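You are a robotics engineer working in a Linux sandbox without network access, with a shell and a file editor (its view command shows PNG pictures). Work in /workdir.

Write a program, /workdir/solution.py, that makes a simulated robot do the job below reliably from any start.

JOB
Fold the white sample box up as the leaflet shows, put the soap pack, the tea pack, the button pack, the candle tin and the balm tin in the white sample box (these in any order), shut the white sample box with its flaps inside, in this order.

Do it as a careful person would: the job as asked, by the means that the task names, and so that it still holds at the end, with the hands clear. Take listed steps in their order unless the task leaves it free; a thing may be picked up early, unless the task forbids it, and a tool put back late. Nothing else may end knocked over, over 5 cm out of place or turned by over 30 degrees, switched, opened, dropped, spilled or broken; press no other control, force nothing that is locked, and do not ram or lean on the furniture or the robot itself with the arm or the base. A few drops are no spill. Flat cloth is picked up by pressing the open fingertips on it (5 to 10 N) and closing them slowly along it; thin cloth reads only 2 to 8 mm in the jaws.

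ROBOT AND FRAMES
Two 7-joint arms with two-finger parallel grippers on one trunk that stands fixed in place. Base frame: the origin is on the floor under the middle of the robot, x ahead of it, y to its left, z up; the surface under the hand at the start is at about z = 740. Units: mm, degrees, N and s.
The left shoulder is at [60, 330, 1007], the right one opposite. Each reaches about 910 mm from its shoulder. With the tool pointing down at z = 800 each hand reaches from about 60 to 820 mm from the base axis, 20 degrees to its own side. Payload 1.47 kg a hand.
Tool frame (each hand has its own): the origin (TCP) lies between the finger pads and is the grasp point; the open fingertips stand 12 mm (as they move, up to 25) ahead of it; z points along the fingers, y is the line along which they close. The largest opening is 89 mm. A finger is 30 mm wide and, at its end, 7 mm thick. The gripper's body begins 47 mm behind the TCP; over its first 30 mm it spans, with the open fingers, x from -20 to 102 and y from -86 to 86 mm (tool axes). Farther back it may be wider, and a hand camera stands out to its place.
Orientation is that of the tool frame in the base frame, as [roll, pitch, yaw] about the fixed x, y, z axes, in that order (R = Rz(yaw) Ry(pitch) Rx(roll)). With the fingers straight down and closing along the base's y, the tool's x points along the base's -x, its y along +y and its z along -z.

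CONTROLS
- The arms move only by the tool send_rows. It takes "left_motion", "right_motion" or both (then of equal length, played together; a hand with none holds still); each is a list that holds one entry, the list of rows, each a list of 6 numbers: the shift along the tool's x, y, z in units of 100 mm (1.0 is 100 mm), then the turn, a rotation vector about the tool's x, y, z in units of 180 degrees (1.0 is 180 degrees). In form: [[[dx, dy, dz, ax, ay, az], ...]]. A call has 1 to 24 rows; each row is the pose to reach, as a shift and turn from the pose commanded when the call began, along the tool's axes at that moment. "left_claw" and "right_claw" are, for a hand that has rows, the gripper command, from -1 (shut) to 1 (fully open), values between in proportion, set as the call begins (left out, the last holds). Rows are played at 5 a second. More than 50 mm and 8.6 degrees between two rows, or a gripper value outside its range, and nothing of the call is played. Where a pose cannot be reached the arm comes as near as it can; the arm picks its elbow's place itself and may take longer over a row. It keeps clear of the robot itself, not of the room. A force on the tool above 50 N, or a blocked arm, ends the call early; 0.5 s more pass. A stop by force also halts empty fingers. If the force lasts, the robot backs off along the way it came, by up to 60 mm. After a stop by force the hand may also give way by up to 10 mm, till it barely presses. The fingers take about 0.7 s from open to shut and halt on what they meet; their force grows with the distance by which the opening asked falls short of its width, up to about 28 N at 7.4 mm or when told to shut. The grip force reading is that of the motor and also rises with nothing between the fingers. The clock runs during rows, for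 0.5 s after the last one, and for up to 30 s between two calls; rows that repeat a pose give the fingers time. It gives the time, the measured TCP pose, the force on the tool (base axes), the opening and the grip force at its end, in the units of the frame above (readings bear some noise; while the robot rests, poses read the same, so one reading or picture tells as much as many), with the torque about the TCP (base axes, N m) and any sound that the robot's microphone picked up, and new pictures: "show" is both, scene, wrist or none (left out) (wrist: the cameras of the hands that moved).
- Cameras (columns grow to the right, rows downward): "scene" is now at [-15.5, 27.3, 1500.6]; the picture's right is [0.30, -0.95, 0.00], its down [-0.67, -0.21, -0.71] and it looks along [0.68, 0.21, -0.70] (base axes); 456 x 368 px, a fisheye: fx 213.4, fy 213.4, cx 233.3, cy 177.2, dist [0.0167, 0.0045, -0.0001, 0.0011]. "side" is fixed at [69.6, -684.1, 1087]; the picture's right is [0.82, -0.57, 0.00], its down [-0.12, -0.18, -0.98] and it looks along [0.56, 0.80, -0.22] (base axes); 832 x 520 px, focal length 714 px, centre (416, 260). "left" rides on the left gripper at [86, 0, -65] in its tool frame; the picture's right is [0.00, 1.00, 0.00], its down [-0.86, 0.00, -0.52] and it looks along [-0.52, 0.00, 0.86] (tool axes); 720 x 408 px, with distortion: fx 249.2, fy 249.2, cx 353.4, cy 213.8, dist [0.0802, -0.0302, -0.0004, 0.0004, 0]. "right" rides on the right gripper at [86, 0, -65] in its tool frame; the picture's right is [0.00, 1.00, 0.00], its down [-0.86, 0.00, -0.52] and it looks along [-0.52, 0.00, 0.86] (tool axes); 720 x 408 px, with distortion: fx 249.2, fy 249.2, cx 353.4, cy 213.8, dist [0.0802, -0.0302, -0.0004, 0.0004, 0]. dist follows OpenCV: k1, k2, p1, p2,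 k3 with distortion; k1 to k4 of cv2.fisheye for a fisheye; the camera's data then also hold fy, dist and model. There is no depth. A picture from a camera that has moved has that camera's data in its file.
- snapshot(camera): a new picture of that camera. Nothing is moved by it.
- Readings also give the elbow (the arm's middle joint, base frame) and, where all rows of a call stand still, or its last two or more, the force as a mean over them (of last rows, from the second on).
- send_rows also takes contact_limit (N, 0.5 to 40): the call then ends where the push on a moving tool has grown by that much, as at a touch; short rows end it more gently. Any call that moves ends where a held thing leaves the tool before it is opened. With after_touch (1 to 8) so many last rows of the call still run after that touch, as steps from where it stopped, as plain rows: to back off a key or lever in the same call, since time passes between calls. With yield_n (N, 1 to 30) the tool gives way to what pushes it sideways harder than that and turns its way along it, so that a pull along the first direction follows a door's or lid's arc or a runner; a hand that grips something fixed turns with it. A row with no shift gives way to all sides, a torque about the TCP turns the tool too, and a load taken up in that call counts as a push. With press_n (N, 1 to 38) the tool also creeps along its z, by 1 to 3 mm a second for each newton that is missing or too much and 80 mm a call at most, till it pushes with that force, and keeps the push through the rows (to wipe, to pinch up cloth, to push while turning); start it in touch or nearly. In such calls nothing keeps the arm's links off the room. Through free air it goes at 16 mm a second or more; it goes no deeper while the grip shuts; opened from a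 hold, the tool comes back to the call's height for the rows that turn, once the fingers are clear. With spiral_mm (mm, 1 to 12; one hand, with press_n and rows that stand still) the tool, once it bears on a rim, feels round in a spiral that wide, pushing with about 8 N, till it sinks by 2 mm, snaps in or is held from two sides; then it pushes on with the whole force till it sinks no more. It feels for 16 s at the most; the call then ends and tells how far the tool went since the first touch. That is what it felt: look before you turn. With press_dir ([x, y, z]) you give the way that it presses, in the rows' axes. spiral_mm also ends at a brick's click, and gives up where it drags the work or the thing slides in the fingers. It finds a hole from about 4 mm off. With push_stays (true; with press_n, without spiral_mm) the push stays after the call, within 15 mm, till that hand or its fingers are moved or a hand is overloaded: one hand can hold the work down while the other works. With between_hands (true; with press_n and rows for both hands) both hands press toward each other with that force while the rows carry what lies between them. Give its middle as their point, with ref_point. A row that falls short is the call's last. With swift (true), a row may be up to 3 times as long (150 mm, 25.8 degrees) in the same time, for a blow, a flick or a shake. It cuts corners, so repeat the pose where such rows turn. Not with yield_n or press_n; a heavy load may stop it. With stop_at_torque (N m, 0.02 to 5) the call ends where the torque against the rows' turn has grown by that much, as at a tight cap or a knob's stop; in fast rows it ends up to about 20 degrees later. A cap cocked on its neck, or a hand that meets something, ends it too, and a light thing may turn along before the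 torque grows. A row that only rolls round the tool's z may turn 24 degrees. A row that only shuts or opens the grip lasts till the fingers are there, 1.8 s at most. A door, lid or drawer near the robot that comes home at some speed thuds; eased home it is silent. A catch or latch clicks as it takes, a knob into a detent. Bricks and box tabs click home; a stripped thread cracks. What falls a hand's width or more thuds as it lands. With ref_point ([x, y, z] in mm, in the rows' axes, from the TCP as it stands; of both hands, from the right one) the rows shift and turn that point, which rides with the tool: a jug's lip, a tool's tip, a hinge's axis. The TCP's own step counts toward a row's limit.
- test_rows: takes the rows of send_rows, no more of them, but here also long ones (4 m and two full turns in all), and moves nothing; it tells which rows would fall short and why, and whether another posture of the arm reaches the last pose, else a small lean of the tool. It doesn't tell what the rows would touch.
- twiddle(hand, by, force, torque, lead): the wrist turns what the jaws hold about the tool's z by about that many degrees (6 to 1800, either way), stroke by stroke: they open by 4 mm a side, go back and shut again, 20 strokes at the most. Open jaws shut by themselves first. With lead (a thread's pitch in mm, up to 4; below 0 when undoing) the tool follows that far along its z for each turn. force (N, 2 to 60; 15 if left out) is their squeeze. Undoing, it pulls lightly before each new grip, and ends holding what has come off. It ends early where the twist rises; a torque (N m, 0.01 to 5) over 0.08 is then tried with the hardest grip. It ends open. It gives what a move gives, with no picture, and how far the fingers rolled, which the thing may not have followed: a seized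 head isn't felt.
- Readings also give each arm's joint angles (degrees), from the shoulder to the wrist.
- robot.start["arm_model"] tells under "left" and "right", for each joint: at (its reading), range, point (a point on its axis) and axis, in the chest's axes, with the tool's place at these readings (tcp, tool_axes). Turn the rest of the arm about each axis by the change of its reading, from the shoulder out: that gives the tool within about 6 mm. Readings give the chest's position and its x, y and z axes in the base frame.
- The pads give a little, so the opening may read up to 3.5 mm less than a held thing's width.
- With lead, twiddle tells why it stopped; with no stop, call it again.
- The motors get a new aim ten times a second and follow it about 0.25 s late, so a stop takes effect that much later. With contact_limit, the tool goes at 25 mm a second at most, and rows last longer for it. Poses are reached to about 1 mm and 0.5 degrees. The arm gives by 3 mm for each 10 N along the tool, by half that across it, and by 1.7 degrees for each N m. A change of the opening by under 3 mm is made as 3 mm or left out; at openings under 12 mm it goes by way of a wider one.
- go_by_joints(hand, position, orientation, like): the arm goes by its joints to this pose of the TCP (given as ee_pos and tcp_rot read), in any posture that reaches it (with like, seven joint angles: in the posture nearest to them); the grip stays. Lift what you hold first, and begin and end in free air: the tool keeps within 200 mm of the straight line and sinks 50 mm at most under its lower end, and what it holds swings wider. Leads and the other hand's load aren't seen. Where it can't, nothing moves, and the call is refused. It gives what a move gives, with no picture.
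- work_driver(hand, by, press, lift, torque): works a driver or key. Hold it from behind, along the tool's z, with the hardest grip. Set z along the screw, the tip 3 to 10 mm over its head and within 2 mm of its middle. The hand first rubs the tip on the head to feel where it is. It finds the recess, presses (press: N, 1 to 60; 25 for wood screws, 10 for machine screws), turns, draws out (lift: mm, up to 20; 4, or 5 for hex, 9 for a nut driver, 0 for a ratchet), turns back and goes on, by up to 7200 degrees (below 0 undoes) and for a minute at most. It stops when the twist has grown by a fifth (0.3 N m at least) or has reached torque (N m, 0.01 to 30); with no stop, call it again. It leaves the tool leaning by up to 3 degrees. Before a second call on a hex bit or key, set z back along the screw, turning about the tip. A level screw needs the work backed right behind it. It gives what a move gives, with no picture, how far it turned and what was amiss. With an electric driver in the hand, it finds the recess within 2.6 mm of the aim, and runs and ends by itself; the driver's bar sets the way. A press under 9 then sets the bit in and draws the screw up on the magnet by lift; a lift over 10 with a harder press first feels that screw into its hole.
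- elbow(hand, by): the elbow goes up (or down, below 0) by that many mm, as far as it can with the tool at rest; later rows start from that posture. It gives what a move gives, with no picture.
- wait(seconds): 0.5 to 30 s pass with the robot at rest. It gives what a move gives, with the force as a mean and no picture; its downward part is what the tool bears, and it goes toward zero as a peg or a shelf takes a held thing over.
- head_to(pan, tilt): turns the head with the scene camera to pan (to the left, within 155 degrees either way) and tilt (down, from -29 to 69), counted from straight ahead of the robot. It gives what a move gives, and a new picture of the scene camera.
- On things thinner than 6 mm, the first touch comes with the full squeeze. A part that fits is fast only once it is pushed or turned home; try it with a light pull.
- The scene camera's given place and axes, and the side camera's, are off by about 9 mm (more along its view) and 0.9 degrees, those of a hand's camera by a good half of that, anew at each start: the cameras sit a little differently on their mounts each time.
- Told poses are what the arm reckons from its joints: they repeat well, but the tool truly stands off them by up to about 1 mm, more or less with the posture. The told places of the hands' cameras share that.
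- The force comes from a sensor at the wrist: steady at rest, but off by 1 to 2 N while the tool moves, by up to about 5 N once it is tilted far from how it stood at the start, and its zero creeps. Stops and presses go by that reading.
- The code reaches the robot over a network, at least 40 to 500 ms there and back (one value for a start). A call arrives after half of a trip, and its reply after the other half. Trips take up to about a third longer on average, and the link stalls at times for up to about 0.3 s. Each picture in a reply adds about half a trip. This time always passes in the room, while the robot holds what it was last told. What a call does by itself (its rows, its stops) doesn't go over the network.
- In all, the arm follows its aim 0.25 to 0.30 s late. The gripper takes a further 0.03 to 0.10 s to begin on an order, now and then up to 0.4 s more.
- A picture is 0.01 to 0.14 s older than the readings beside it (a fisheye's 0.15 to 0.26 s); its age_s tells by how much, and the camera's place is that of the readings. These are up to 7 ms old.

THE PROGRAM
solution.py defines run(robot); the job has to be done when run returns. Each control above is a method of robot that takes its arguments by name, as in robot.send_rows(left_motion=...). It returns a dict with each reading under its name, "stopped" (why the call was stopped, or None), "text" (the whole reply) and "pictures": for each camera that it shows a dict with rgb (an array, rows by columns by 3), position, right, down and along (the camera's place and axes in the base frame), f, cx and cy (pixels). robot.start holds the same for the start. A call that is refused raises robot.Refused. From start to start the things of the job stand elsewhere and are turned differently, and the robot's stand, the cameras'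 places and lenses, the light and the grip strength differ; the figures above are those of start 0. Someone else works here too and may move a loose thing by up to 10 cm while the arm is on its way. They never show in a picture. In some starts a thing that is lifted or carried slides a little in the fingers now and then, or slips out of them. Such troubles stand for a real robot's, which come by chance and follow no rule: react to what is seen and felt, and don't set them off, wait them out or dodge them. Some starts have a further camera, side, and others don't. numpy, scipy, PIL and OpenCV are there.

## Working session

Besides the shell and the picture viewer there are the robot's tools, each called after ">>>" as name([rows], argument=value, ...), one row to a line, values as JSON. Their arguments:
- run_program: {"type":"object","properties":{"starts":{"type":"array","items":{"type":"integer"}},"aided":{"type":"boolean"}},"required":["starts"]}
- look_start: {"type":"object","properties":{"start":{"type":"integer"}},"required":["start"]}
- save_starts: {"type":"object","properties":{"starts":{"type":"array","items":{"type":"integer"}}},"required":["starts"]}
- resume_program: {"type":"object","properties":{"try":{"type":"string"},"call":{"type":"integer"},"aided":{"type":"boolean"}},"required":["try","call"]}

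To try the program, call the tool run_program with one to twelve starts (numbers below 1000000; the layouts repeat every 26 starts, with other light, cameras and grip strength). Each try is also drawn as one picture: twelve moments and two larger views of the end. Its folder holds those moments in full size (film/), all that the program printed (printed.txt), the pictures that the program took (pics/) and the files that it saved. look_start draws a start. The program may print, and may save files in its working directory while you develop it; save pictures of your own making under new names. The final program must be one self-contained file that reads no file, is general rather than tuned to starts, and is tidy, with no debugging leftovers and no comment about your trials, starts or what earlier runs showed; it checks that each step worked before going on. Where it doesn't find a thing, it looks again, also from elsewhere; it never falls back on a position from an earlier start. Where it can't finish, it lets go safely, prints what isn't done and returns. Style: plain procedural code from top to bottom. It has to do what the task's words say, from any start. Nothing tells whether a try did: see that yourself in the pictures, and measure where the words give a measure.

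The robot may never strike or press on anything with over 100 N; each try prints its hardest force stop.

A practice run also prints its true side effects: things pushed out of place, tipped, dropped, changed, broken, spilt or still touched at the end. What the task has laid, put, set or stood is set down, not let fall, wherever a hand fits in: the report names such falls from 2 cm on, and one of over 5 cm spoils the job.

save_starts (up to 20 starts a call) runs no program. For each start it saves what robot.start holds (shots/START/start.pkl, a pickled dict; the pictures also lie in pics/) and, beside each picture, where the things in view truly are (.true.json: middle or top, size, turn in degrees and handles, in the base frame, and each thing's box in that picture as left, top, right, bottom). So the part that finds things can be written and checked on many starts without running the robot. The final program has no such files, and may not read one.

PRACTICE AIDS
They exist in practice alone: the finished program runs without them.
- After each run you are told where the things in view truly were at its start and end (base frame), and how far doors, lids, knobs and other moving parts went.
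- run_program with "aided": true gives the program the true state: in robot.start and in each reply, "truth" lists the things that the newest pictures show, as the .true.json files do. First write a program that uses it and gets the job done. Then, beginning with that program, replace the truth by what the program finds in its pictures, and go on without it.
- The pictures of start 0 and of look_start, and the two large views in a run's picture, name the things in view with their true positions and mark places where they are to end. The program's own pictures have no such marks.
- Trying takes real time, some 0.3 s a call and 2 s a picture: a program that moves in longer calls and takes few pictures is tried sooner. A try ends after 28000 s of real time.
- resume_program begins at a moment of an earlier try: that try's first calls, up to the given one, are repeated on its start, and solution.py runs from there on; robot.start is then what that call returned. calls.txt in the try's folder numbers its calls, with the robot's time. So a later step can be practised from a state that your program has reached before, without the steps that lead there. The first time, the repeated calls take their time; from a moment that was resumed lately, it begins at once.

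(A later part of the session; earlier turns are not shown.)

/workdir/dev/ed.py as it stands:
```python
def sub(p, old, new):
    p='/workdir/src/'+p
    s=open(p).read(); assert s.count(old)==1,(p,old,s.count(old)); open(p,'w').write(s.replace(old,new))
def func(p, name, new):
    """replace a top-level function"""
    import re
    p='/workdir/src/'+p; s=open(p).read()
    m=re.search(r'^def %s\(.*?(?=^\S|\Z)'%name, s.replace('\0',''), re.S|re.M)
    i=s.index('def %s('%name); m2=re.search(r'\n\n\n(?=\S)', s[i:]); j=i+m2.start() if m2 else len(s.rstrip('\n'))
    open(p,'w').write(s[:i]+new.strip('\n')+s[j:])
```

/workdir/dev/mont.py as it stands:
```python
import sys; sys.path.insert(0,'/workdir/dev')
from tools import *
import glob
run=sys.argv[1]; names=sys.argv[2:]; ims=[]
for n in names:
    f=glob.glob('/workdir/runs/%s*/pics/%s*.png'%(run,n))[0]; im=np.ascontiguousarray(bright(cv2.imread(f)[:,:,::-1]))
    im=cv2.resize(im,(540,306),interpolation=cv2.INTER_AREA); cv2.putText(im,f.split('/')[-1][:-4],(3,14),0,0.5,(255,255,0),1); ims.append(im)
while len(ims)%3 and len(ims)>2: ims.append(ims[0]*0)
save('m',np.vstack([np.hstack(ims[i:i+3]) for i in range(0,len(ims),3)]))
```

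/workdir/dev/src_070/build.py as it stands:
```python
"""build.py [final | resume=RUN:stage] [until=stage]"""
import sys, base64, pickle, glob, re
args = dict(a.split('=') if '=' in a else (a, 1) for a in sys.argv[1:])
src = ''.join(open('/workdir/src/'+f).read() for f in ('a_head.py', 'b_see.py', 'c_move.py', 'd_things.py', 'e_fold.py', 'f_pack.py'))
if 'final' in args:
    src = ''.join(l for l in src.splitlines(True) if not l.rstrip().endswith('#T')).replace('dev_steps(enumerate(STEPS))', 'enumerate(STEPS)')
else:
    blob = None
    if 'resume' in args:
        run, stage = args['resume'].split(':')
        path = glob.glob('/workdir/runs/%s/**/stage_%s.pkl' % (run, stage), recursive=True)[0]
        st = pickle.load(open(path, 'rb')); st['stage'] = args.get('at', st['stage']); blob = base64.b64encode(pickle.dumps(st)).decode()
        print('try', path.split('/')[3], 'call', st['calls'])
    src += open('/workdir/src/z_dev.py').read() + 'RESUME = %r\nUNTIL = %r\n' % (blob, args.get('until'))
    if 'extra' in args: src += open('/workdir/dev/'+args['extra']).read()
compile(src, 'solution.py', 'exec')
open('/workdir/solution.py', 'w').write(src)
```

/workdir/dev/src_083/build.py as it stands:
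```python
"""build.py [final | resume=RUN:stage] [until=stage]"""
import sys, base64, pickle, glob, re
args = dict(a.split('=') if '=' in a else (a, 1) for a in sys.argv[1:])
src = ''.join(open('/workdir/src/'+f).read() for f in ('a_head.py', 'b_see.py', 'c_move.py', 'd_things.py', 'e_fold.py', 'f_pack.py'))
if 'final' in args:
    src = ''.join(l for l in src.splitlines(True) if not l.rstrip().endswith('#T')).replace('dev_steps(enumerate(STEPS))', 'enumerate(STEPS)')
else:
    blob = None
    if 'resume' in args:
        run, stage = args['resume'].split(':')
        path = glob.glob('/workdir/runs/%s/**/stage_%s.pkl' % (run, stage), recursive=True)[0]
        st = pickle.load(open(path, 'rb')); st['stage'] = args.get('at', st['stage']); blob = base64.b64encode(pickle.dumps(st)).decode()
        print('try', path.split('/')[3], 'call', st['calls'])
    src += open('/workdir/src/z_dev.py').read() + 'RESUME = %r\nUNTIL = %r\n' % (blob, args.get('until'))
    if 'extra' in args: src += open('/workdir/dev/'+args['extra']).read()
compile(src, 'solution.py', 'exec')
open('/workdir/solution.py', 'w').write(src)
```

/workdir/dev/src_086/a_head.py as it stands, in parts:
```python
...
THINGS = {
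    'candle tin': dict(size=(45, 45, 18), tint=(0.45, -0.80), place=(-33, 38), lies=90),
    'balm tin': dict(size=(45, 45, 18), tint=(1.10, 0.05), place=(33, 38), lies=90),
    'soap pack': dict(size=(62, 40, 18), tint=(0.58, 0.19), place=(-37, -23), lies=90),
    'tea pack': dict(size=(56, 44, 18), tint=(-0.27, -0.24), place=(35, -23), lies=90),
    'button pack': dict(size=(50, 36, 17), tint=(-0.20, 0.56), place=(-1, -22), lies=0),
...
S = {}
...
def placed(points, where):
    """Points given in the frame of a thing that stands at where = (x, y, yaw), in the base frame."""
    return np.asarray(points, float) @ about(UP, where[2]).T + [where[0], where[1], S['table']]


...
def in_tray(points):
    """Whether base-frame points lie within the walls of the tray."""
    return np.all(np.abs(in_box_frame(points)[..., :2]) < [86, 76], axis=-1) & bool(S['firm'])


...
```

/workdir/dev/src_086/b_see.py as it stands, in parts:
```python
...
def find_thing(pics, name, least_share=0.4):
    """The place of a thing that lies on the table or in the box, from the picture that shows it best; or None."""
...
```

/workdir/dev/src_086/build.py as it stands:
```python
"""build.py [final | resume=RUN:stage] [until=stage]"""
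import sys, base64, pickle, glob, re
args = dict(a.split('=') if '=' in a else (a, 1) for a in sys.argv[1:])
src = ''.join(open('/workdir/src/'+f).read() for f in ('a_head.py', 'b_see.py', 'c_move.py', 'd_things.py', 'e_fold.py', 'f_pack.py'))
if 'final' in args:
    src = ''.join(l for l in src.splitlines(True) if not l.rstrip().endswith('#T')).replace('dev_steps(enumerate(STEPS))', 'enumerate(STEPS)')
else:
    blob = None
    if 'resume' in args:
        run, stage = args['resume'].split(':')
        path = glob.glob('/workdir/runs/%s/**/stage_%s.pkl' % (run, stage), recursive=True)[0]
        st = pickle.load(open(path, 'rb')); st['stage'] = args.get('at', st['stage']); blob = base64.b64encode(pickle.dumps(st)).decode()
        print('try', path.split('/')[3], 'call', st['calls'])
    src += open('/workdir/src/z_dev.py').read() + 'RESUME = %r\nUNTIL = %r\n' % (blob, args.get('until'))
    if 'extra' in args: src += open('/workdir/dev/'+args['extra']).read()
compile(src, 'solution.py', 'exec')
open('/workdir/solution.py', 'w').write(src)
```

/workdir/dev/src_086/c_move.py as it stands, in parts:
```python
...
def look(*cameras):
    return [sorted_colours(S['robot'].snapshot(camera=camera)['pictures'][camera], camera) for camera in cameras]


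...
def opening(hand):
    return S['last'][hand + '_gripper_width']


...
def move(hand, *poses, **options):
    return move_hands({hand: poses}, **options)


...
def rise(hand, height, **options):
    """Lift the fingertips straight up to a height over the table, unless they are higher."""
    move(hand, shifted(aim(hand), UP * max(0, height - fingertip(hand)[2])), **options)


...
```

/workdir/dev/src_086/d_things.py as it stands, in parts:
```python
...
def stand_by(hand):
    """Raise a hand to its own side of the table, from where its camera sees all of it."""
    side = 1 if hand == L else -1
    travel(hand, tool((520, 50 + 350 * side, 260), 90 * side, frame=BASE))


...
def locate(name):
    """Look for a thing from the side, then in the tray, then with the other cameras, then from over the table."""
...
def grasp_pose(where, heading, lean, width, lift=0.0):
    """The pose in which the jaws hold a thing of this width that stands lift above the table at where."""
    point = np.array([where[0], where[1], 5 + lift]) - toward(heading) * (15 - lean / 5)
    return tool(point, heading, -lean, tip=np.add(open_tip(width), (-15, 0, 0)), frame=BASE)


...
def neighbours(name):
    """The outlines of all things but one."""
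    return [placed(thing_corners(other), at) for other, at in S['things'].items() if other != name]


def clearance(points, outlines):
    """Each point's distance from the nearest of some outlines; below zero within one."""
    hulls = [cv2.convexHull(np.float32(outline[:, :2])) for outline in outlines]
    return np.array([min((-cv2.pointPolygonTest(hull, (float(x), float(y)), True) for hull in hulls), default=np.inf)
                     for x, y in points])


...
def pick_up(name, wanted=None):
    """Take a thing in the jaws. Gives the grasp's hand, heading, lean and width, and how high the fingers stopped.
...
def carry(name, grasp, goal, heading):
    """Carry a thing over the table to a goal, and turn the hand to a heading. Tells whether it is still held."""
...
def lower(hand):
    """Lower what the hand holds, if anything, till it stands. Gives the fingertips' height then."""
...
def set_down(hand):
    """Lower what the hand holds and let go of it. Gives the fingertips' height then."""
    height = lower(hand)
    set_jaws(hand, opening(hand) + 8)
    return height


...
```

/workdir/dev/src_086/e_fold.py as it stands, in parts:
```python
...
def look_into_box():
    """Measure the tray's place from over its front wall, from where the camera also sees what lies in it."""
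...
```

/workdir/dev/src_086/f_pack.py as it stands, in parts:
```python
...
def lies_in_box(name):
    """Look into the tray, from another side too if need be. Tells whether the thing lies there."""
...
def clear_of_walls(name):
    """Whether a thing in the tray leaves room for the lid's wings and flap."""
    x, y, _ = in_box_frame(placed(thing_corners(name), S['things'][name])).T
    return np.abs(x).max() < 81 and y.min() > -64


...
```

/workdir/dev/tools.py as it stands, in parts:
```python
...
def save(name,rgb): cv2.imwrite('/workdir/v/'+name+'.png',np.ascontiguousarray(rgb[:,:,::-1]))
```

View /workdir/runs/086_start79/film.png

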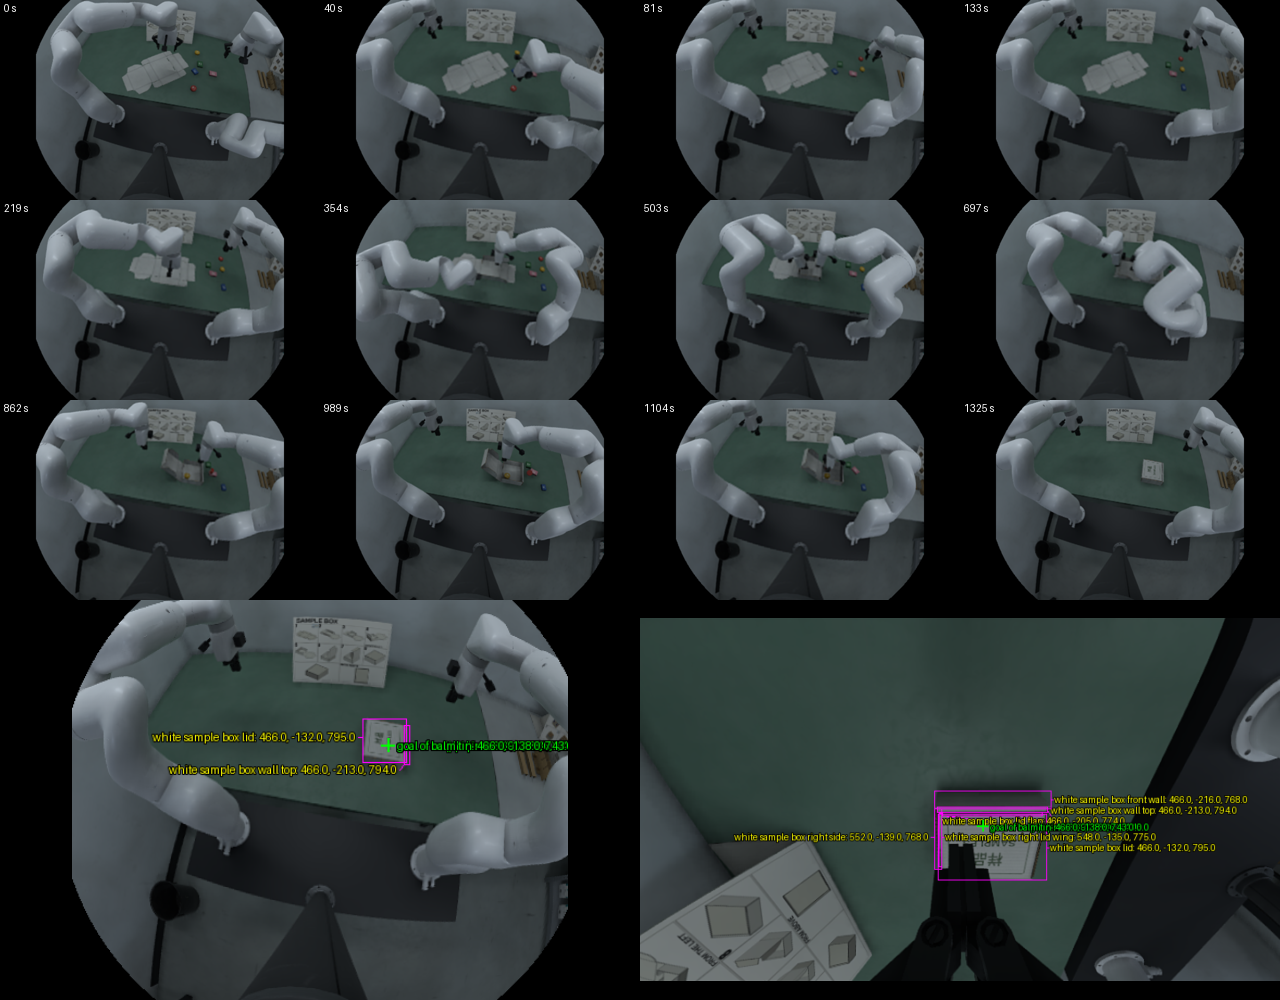

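```bash
cd /workdir/runs; ls 086_start79/pics | grep png | tr '\n' ' '; echo; ls 086_start70/pics | grep png | tail -36 | tr '\n' ' '; echo;  ls 086_start71/pics | grep png | tail -46 | tr '\n' ' '
```

```text
000_left.png 000_right.png 000_scene.png 000_side.png 001_left.png 002_right.png 009_right.png 010_scene.png 019_left.png 020_right.png 021_scene.png 022_scene.png 027_right.png 041_right.png 055_right.png 070_right.png 083_right.png 086_right.png 100_left.png 111_left.png 113_left.png 116_left.png 118_left.png 124_right.png 126_right.png 128_right.png 137_left.png 138_right.png 157_right.png 158_left.png 175_left.png 176_right.png 193_left.png 194_right.png 208_left.png 209_right.png 222_left.png 223_right.png 237_left.png 238_right.png 243_left.png 244_right.png 285_right.png 286_left.png 295_right.png 296_left.png 314_left.png 315_right.png 331_right.png 332_left.png 352_left.png 353_right.png 366_left.png 367_right.png 377_right.png 380_right.png 385_right.png 397_right.png 399_right.png 403_right.png 416_right.png 419_right.png 423_right.png 436_right.png 439_right.png 443_right.png 453_right.png 455_right.png 457_right.png 467_right.png 469_right.png 470_left.png 471_scene.png 475_right.png 487_right.png 490_right.png 494_right.png 507_right.png 510_right.png 512_right.png 513_left.png 514_scene.png 518_right.png 529_right.png 531_right.png 532_left.png 533_scene.png 537_right.png 548_right.png 550_right.png 551_left.png 552_scene.png 554_right.png 556_right.png 568_right.png 572_right.png 585_right.png 587_right.png 591_right.png 595_right.png 607_right.png 609_right.png 614_right.png 626_right.png 628_right.png 640_right.png 653_right.png 655_right.png 657_right.png 659_right.png 661_right.png 663_right.png 665_right.png 684_left.png 685_right.png 
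403_right.png 405_right.png 409_right.png 422_right.png 425_right.png 429_right.png 441_right.png 445_right.png 449_right.png 461_right.png 464_right.png 468_right.png 481_right.png 484_right.png 488_right.png 500_right.png 502_right.png 507_right.png 519_right.png 522_right.png 526_right.png 539_right.png 541_right.png 545_right.png 557_right.png 559_right.png 572_right.png 584_right.png 586_right.png 588_right.png 590_right.png 592_right.png 594_right.png 596_right.png 615_left.png 616_right.png 
256_right.png 261_left.png 262_right.png 296_left.png 297_right.png 325_right.png 326_left.png 335_right.png 336_left.png 354_left.png 355_right.png 371_right.png 372_left.png 391_left.png 392_right.png 405_left.png 406_right.png 417_right.png 420_right.png 424_right.png 436_right.png 438_right.png 443_right.png 455_right.png 457_right.png 461_right.png 472_right.png 476_right.png 488_right.png 490_right.png 494_right.png 507_right.png 509_right.png 521_right.png 533_right.png 536_right.png 540_right.png 552_right.png 554_right.png 556_right.png 558_right.png 560_right.png 562_right.png 564_right.png 584_left.png 585_right.png 
```

```bash
cd /workdir/runs; python3 ../dev/mont.py 086_start79 416 419 423 436 439 443 453 455 457 467 469 475 487 490 494 507 510 512 518 529 531 537 548 550 554 556 568 572 585 587
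```

```text
(no output)
```

View /workdir/v/m.png

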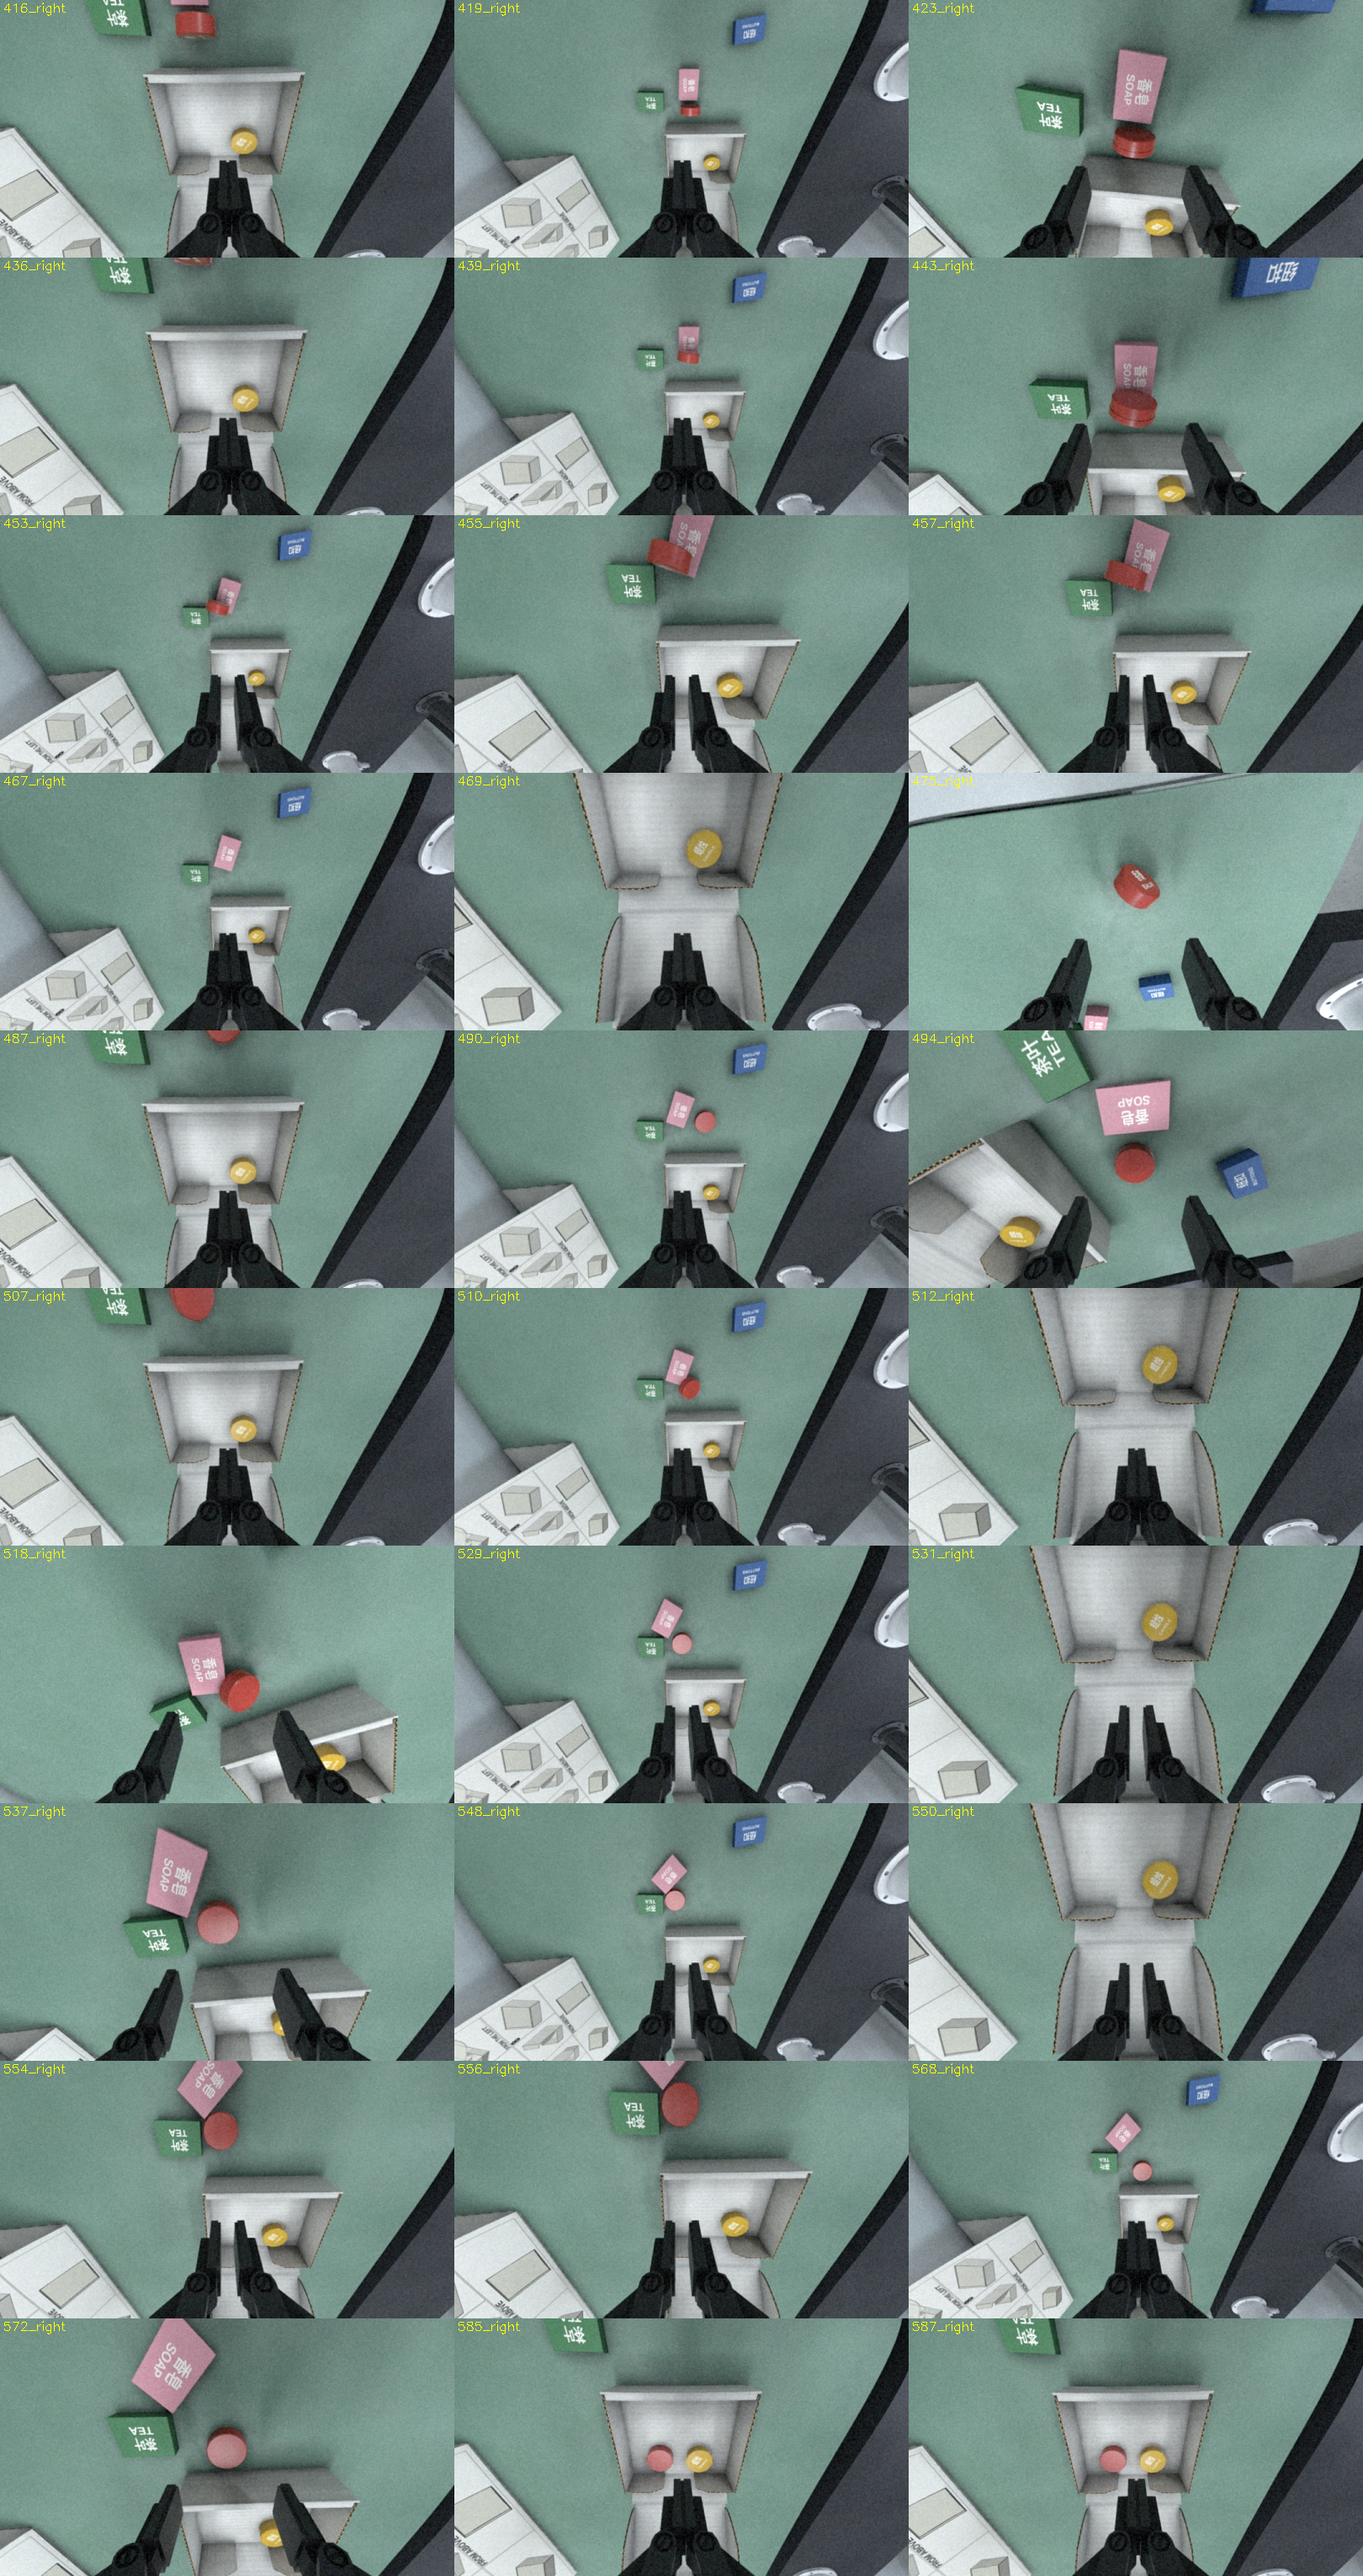

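```bash
cd /workdir/runs; python3 ../dev/mont.py 086_start70 409 422 425 429 441 445 449 461 464 468 481 484 488 500 507 519 522 526; cp ../v/m.png ../v/m1.png;  python3 ../dev/mont.py 086_start71 461 472 476 521 533 536 540 552; cd ..; python3 - <<'E'
from PIL import Image
a=Image.open('v/m1.png'); b=Image.open('v/m.png')
m=Image.new('RGB',(a.width,a.height+b.height)); m.paste(a,(0,0)); m.paste(b,(0,a.height)); m=m.resize((m.width*3//4,m.height*3//4)); m.save('v/m.png')
E
```

```text
(no output)
```

View /workdir/v/m.png

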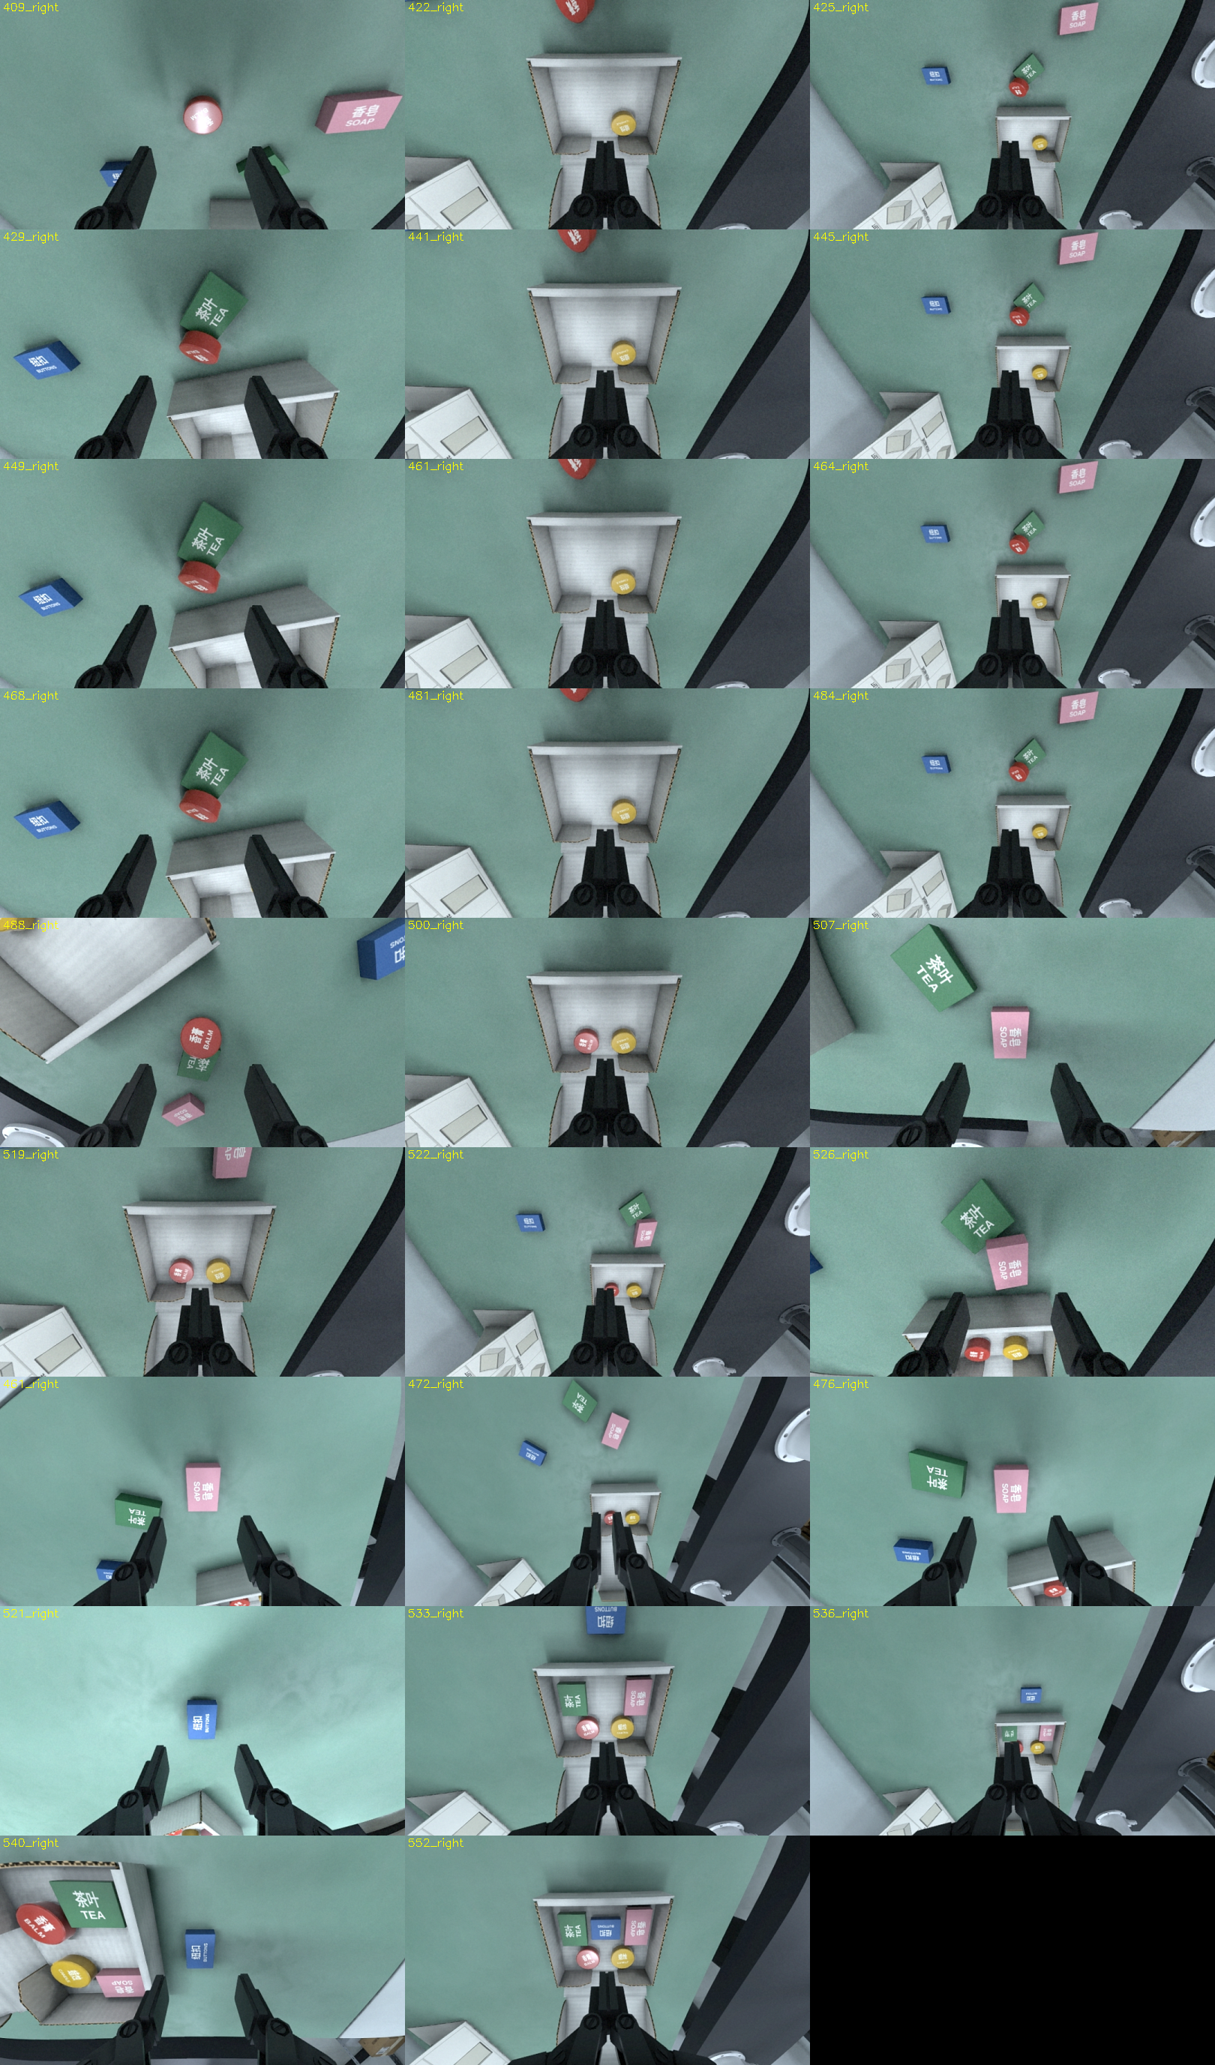

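```bash
cd /workdir; cat dev/ed.py; grep -n "def lift_in" -A 36 src/f_pack.py
```

```text
def sub(p, old, new):
    p='/workdir/src/'+p
    s=open(p).read(); assert s.count(old)==1,(p,old,s.count(old)); open(p,'w').write(s.replace(old,new))
def func(p, name, new):
    """replace a top-level function"""
    import re
    p='/workdir/src/'+p; s=open(p).read()
    m=re.search(r'^def %s\(.*?(?=^\S|\Z)'%name, s.replace('\0',''), re.S|re.M)
    i=s.index('def %s('%name); m2=re.search(r'\n\n\n(?=\S)', s[i:]); j=i+m2.start() if m2 else len(s.rstrip('\n'))
    open(p,'w').write(s[:i]+new.strip('\n')+s[j:])
22:def lift_in(name, wanted):
23-    """Carry a thing up to the front wall and over it, and set it down in the tray. Tells whether that went well.
24-
25-    Before the wall it is touched down once: if it has slid in the fingers, it is left there to be taken anew.
26-    """
27-    grasp = pick_up(name, wanted)
28-    if not grasp:
29-        return False
30-    _, heading, _, width, high = grasp
31-    x, y = THINGS[name]['place']
32-    square, lay = S['box'][2] + wanted, S['things'][name]
33-
34-    def held(y, lift):
35-        return grasp_pose(placed((x, y, 0), S['box']), square, 0, width, high + lift)
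36-
37-    if in_tray(lay):
38-        arrived = not move(R, grasp_pose(lay, heading, 0, width, high + 30), held(y, 30), step=20)
39-    else:
40-        arrived = (carry(name, grasp, placed((x, -140, 0), S['box'])[:2], square) and lower(R) < high + 8.5
41-                   and not move(R, held(-130, 69), held(y, 69), held(y, 30), step=30) and opening(R) > 12)
42-    set_down(R)
43-    rise(R, 75, step=20)
44-    look_into_box()
45-    if arrived and lies_in_box(name) and clear_of_walls(name):
46-        return True
47-    locate(name)
48-    return False
49-
50-
51-def put_in(name):
52-    """Put a thing in its place in the tray. One that has fallen in and cannot be taken again is left as it lies."""
53-    wanted = -THINGS[name]['lies']
54-    for attempt in range(10):
55-        if attempt > 4 and in_tray(S['things'][name]) and is_flat(name, look_down(name, S['things'][name])):
56-            return
57-        if choose_grasp(name, wanted)[0] < 0 and attempt % 2 == 0:
58-            set_aside(name)
```

```bash
cd /workdir/dev; python3 - <<'E'
from ed import *
func('f_pack.py','lift_in','''
def spot_before_wall(name):
    """A spot on the table before the front wall, clear of the other things and in line with the thing's place."""
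    xs = THINGS[name]['place'][0] + np.arange(-140, 181, 10)
    xs = xs[(-105 < xs) & (xs < 165)]
    spots = placed([(x, -135, 0) for x in xs], S['box'])[:, :2]
    room = np.minimum(clearance(spots, neighbours(name)), 48)
    return spots[np.argmax(10 * room - np.abs(xs - THINGS[name]['place'][0]))]


def lift_in(name, wanted):
    """Carry a thing up to the front wall and over it, and set it down in the tray. Tells whether that went well.

    Before the wall it is touched down once: if it has slid in the fingers, it is left there to be taken anew.
    """
    grasp = pick_up(name, wanted)
    if not grasp:
        return False
    _, heading, _, width, high = grasp
    lay, spot, place = S['things'][name], spot_before_wall(name), placed((*THINGS[name]['place'], 0), S['box'])
    square = S['box'][2] + wanted

    def held(where, lift):
        return grasp_pose(where, square, 0, width, high + lift)

    if in_tray(lay):
        arrived = not move(R, grasp_pose(lay, heading, 0, width, high + 30), held(place, 30), step=20)
    else:
        arrived = (carry(name, grasp, spot, square) and lower(R) < high + 8.5
                   and not move(R, held(spot, 69), held(place, 69), held(place, 30), step=30) and opening(R) > 12)
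    set_down(R)
    rise(R, 75, step=20)
    look_into_box()
    if arrived and lies_in_box(name) and clear_of_walls(name):
        return True
    locate(name)
    return False
''')
E
cd ../src; grep -n "def locate" -A 24 d_things.py c_move.py b_see.py | cut -c1-150; cat z_dev.py | head -80
```

```text
d_things.py:106:def locate(name):
d_things.py-107-    """Look for a thing from the side, then in the tray, then with the other cameras, then from over the table."""
d_things.py-108-    stand_by(R)
d_things.py-109-    pics = look(R)
d_things.py-110-    where = find_thing(pics, name)
d_things.py-111-    if S['firm'] and (where is None or in_tray(where)) and look_down(name, S['box'] if where is None else where):
d_things.py-112-        return
d_things.py-113-    if where is None:
d_things.py-114-        pics += look(L, 'scene')
d_things.py-115-        where = find_thing(pics[1:], name)
d_things.py-116-    for x, y, heading in ((640, -150, -90), (420, -420, 0), (560, -20, -45), (420, -200, -90), (560, -380, -90)):
d_things.py-117-        if where is None:
d_things.py-118-            travel(R, tool((x, y, 300), heading, frame=BASE))
d_things.py-119-            pics += look(R, 'scene')
d_things.py-120-            where = find_thing(pics[-2:], name)
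d_things.py-121-    if where is None:
d_things.py-122-        where = find_thing(pics, name, least_share=0.1)
d_things.py-123-    if where is None:
d_things.py-124-        raise Trouble(f'the {name} is not to be seen')
d_things.py-125-    trace_thing(name, where, 1, 'located', len(pics))  #T
d_things.py-126-    S['things'][name] = where
d_things.py-127-
d_things.py-128-
d_things.py-129-def survey_things(pics):
d_things.py-130-    """Find all five things, and look again for those that the pictures do not show."""

import pickle, base64, time
np.set_printoptions(precision=1, suppress=True, linewidth=200)
import builtins
def print(*a):
    with open('log.txt', 'a') as f: builtins.print(*a, file=f)
    if str(a[0]).startswith(('Trouble', 'Not done', 'The box', 'STOP', 'refused')): builtins.print(*a, '@%d' % CALLS[0])
PRE = 'white sample box'
SHORT = {'left side':'LS','right side':'RS','left front ear':'LF','right front ear':'RF','left back ear':'LB','right back ear':'RB','front wall':'FW','wall top':'WT','inner wall':'IW','back wall':'BW','lid':'LID','left lid wing':'LW','right lid wing':'RW','lid flap':'FL'}
TRUTH = {}; SHOWN = {}; CALLS = [0]
def truth_of(r):
    t = r.get('truth') or []
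    if isinstance(t, dict): t = t.get('things', [])
    return {x['name']: x for x in t}
class Counted:
    def __init__(self, robot): self.r = robot; self.start = robot.start; self.Refused = robot.Refused
    def __getattr__(self, name):
        def f(**kw):
            r = getattr(self.r, name)(**kw); CALLS[0] += 1
            if name == 'snapshot': TRUTH.update(truth_of(r))
            for l in r.get('text', '').split('\n'):
                if l.startswith('heard'): print('  >>', l, '@%d' % CALLS[0])
            return r
        return f
def angles():
    out = []
    for k, v in SHORT.items():
        if PRE+' '+k in TRUTH:
            a = TRUTH[PRE+' '+k]['now']
            if abs(a-SHOWN.get(v, 0)) > 1.2: out.append('%s=%.0f' % (v, a)); SHOWN[v] = a
    return ' '.join(out)
def fine(*keys):
    return ' '.join('%s=%.0f' % (v, TRUTH[PRE+' '+k]['now']) for k, v in SHORT.items() if v in keys and PRE+' '+k in TRUTH)
FINE = True
def trace(*a): print(*[round(float(x), 2) if isinstance(x, (float, np.floating)) else x for x in a])
def trace_stop(why):
    if 'as was asked' not in why: print('STOP @%d' % CALLS[0], why[:110])
def trace_miss(hand, length, angle, options):
    if 'press_n' not in options and (length > 4 or angle > 3 or 'out of reach' in S['last']['text']):
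        print('miss @%d' % CALLS[0], hand, round(length, 1), round(angle, 1), np.array(S['last'][hand+'_joint angles']).round(), [l[:160] for l in S['last']['text'].split('\n') if 'out of reach' in l])
def trace_gap(rows):
    n = len(next(iter(rows.values()))); best = 1e9
    for i in range(n):
        P = [rows[h][i] if h in rows else reading(h) for h in (L, R)]
        A, B = ([p - t[:, 2]*d for d in (60, 120, 180, 240)] for p, t in P)
        best = min(best, min(np.linalg.norm(a-b) for a in A for b in B))
    if best < 125: print('gap %.0f @%d' % (best, CALLS[0]+1))
def trace_box(where, share):
    b = TRUTH.get(PRE)
    print('box', where, '%.2f' % share, '' if not b else 'err %s' % (np.r_[where[:2]-b['centre'][:2], wrapped(where[2]-b['yaw'])]), angles(), '@%d' % CALLS[0])
def trace_thing(name, where, share, *more):
    t = TRUTH.get(name)
    print(name[:6], where, '%.2f' % share, '' if not t or where is None else 'err %s' % np.r_[where[:2]-t['centre'][:2], wrapped(where[2]-t['yaw'], 180)*('pack' in name)], *[round(m) if not isinstance(m, str) else m for m in more], '@%d' % CALLS[0])
def trace_hands(label, *hands, snap=None):
    if snap and AIDED[0]: S['robot'].snapshot(camera=snap)
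    print(' ', label, ' '.join('%s %s F%s' % (h[0], fingertip(h), force(h).round()) for h in hands), angles() if snap else '')
AIDED = [False]
def dev_steps(steps):
    AIDED[0] = 'truth' in S['robot'].start
    S['robot'] = Counted(S['robot'])
    steps = list(steps); names = [s[1][0].__name__ for s in steps]
    if RESUME:
        state = pickle.loads(base64.b64decode(RESUME)); CALLS[0] = state.pop('calls')
        if 'arm_model' not in S['robot'].start: S['robot'].start = dict(S['robot'].start, arm_model=state['arm_model'])
        i = names.index(state.pop('stage')); S.update(state)
    else: i = 0
    return steps[i:names.index(UNTIL)+1 if UNTIL else None]
def dev_stage(step):
    name = step.__name__ if step else 'end'
    print('==', name, '@%d' % CALLS[0], 't=%.0f' % S['last']['time_s'], 'cpu %.0f' % time.process_time())
    state = {k: v for k, v in S.items() if k not in ('robot', 'last')}
    state.update(stage=name, calls=CALLS[0], arm_model=S['robot'].start['arm_model'])
    pickle.dump(state, open('stage_%s.pkl' % name, 'wb'))
```

```bash
cd /workdir/dev; python3 - <<'E'
from ed import *
sub('d_things.py','''def locate(name):
    """Look for a thing from the side, then in the tray, then with the other cameras, then from over the table."""
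    stand_by(R)
    pics = look(R)
''','''def note_loose_things(pics):
    """Keep track of the things that lie loose on the table, as far as the pictures show them."""
    for name, was in S['things'].items():
        where = None if in_tray(was) else find_thing(pics, name)
        if where is not None and not in_tray(where):
            S['things'][name] = where


def locate(name):
    """Look for a thing from the side, then in the tray, then with the other cameras, then from over the table."""
    stand_by(R)
    pics = look(R)
    note_loose_things(pics)
''')
E
cd ../src; python3 build.py; cd ..; python3 -c "import solution"; awk 'length>120' src/[a-f]_*.py | grep -v '#T' | wc -l
```

```text
0
```

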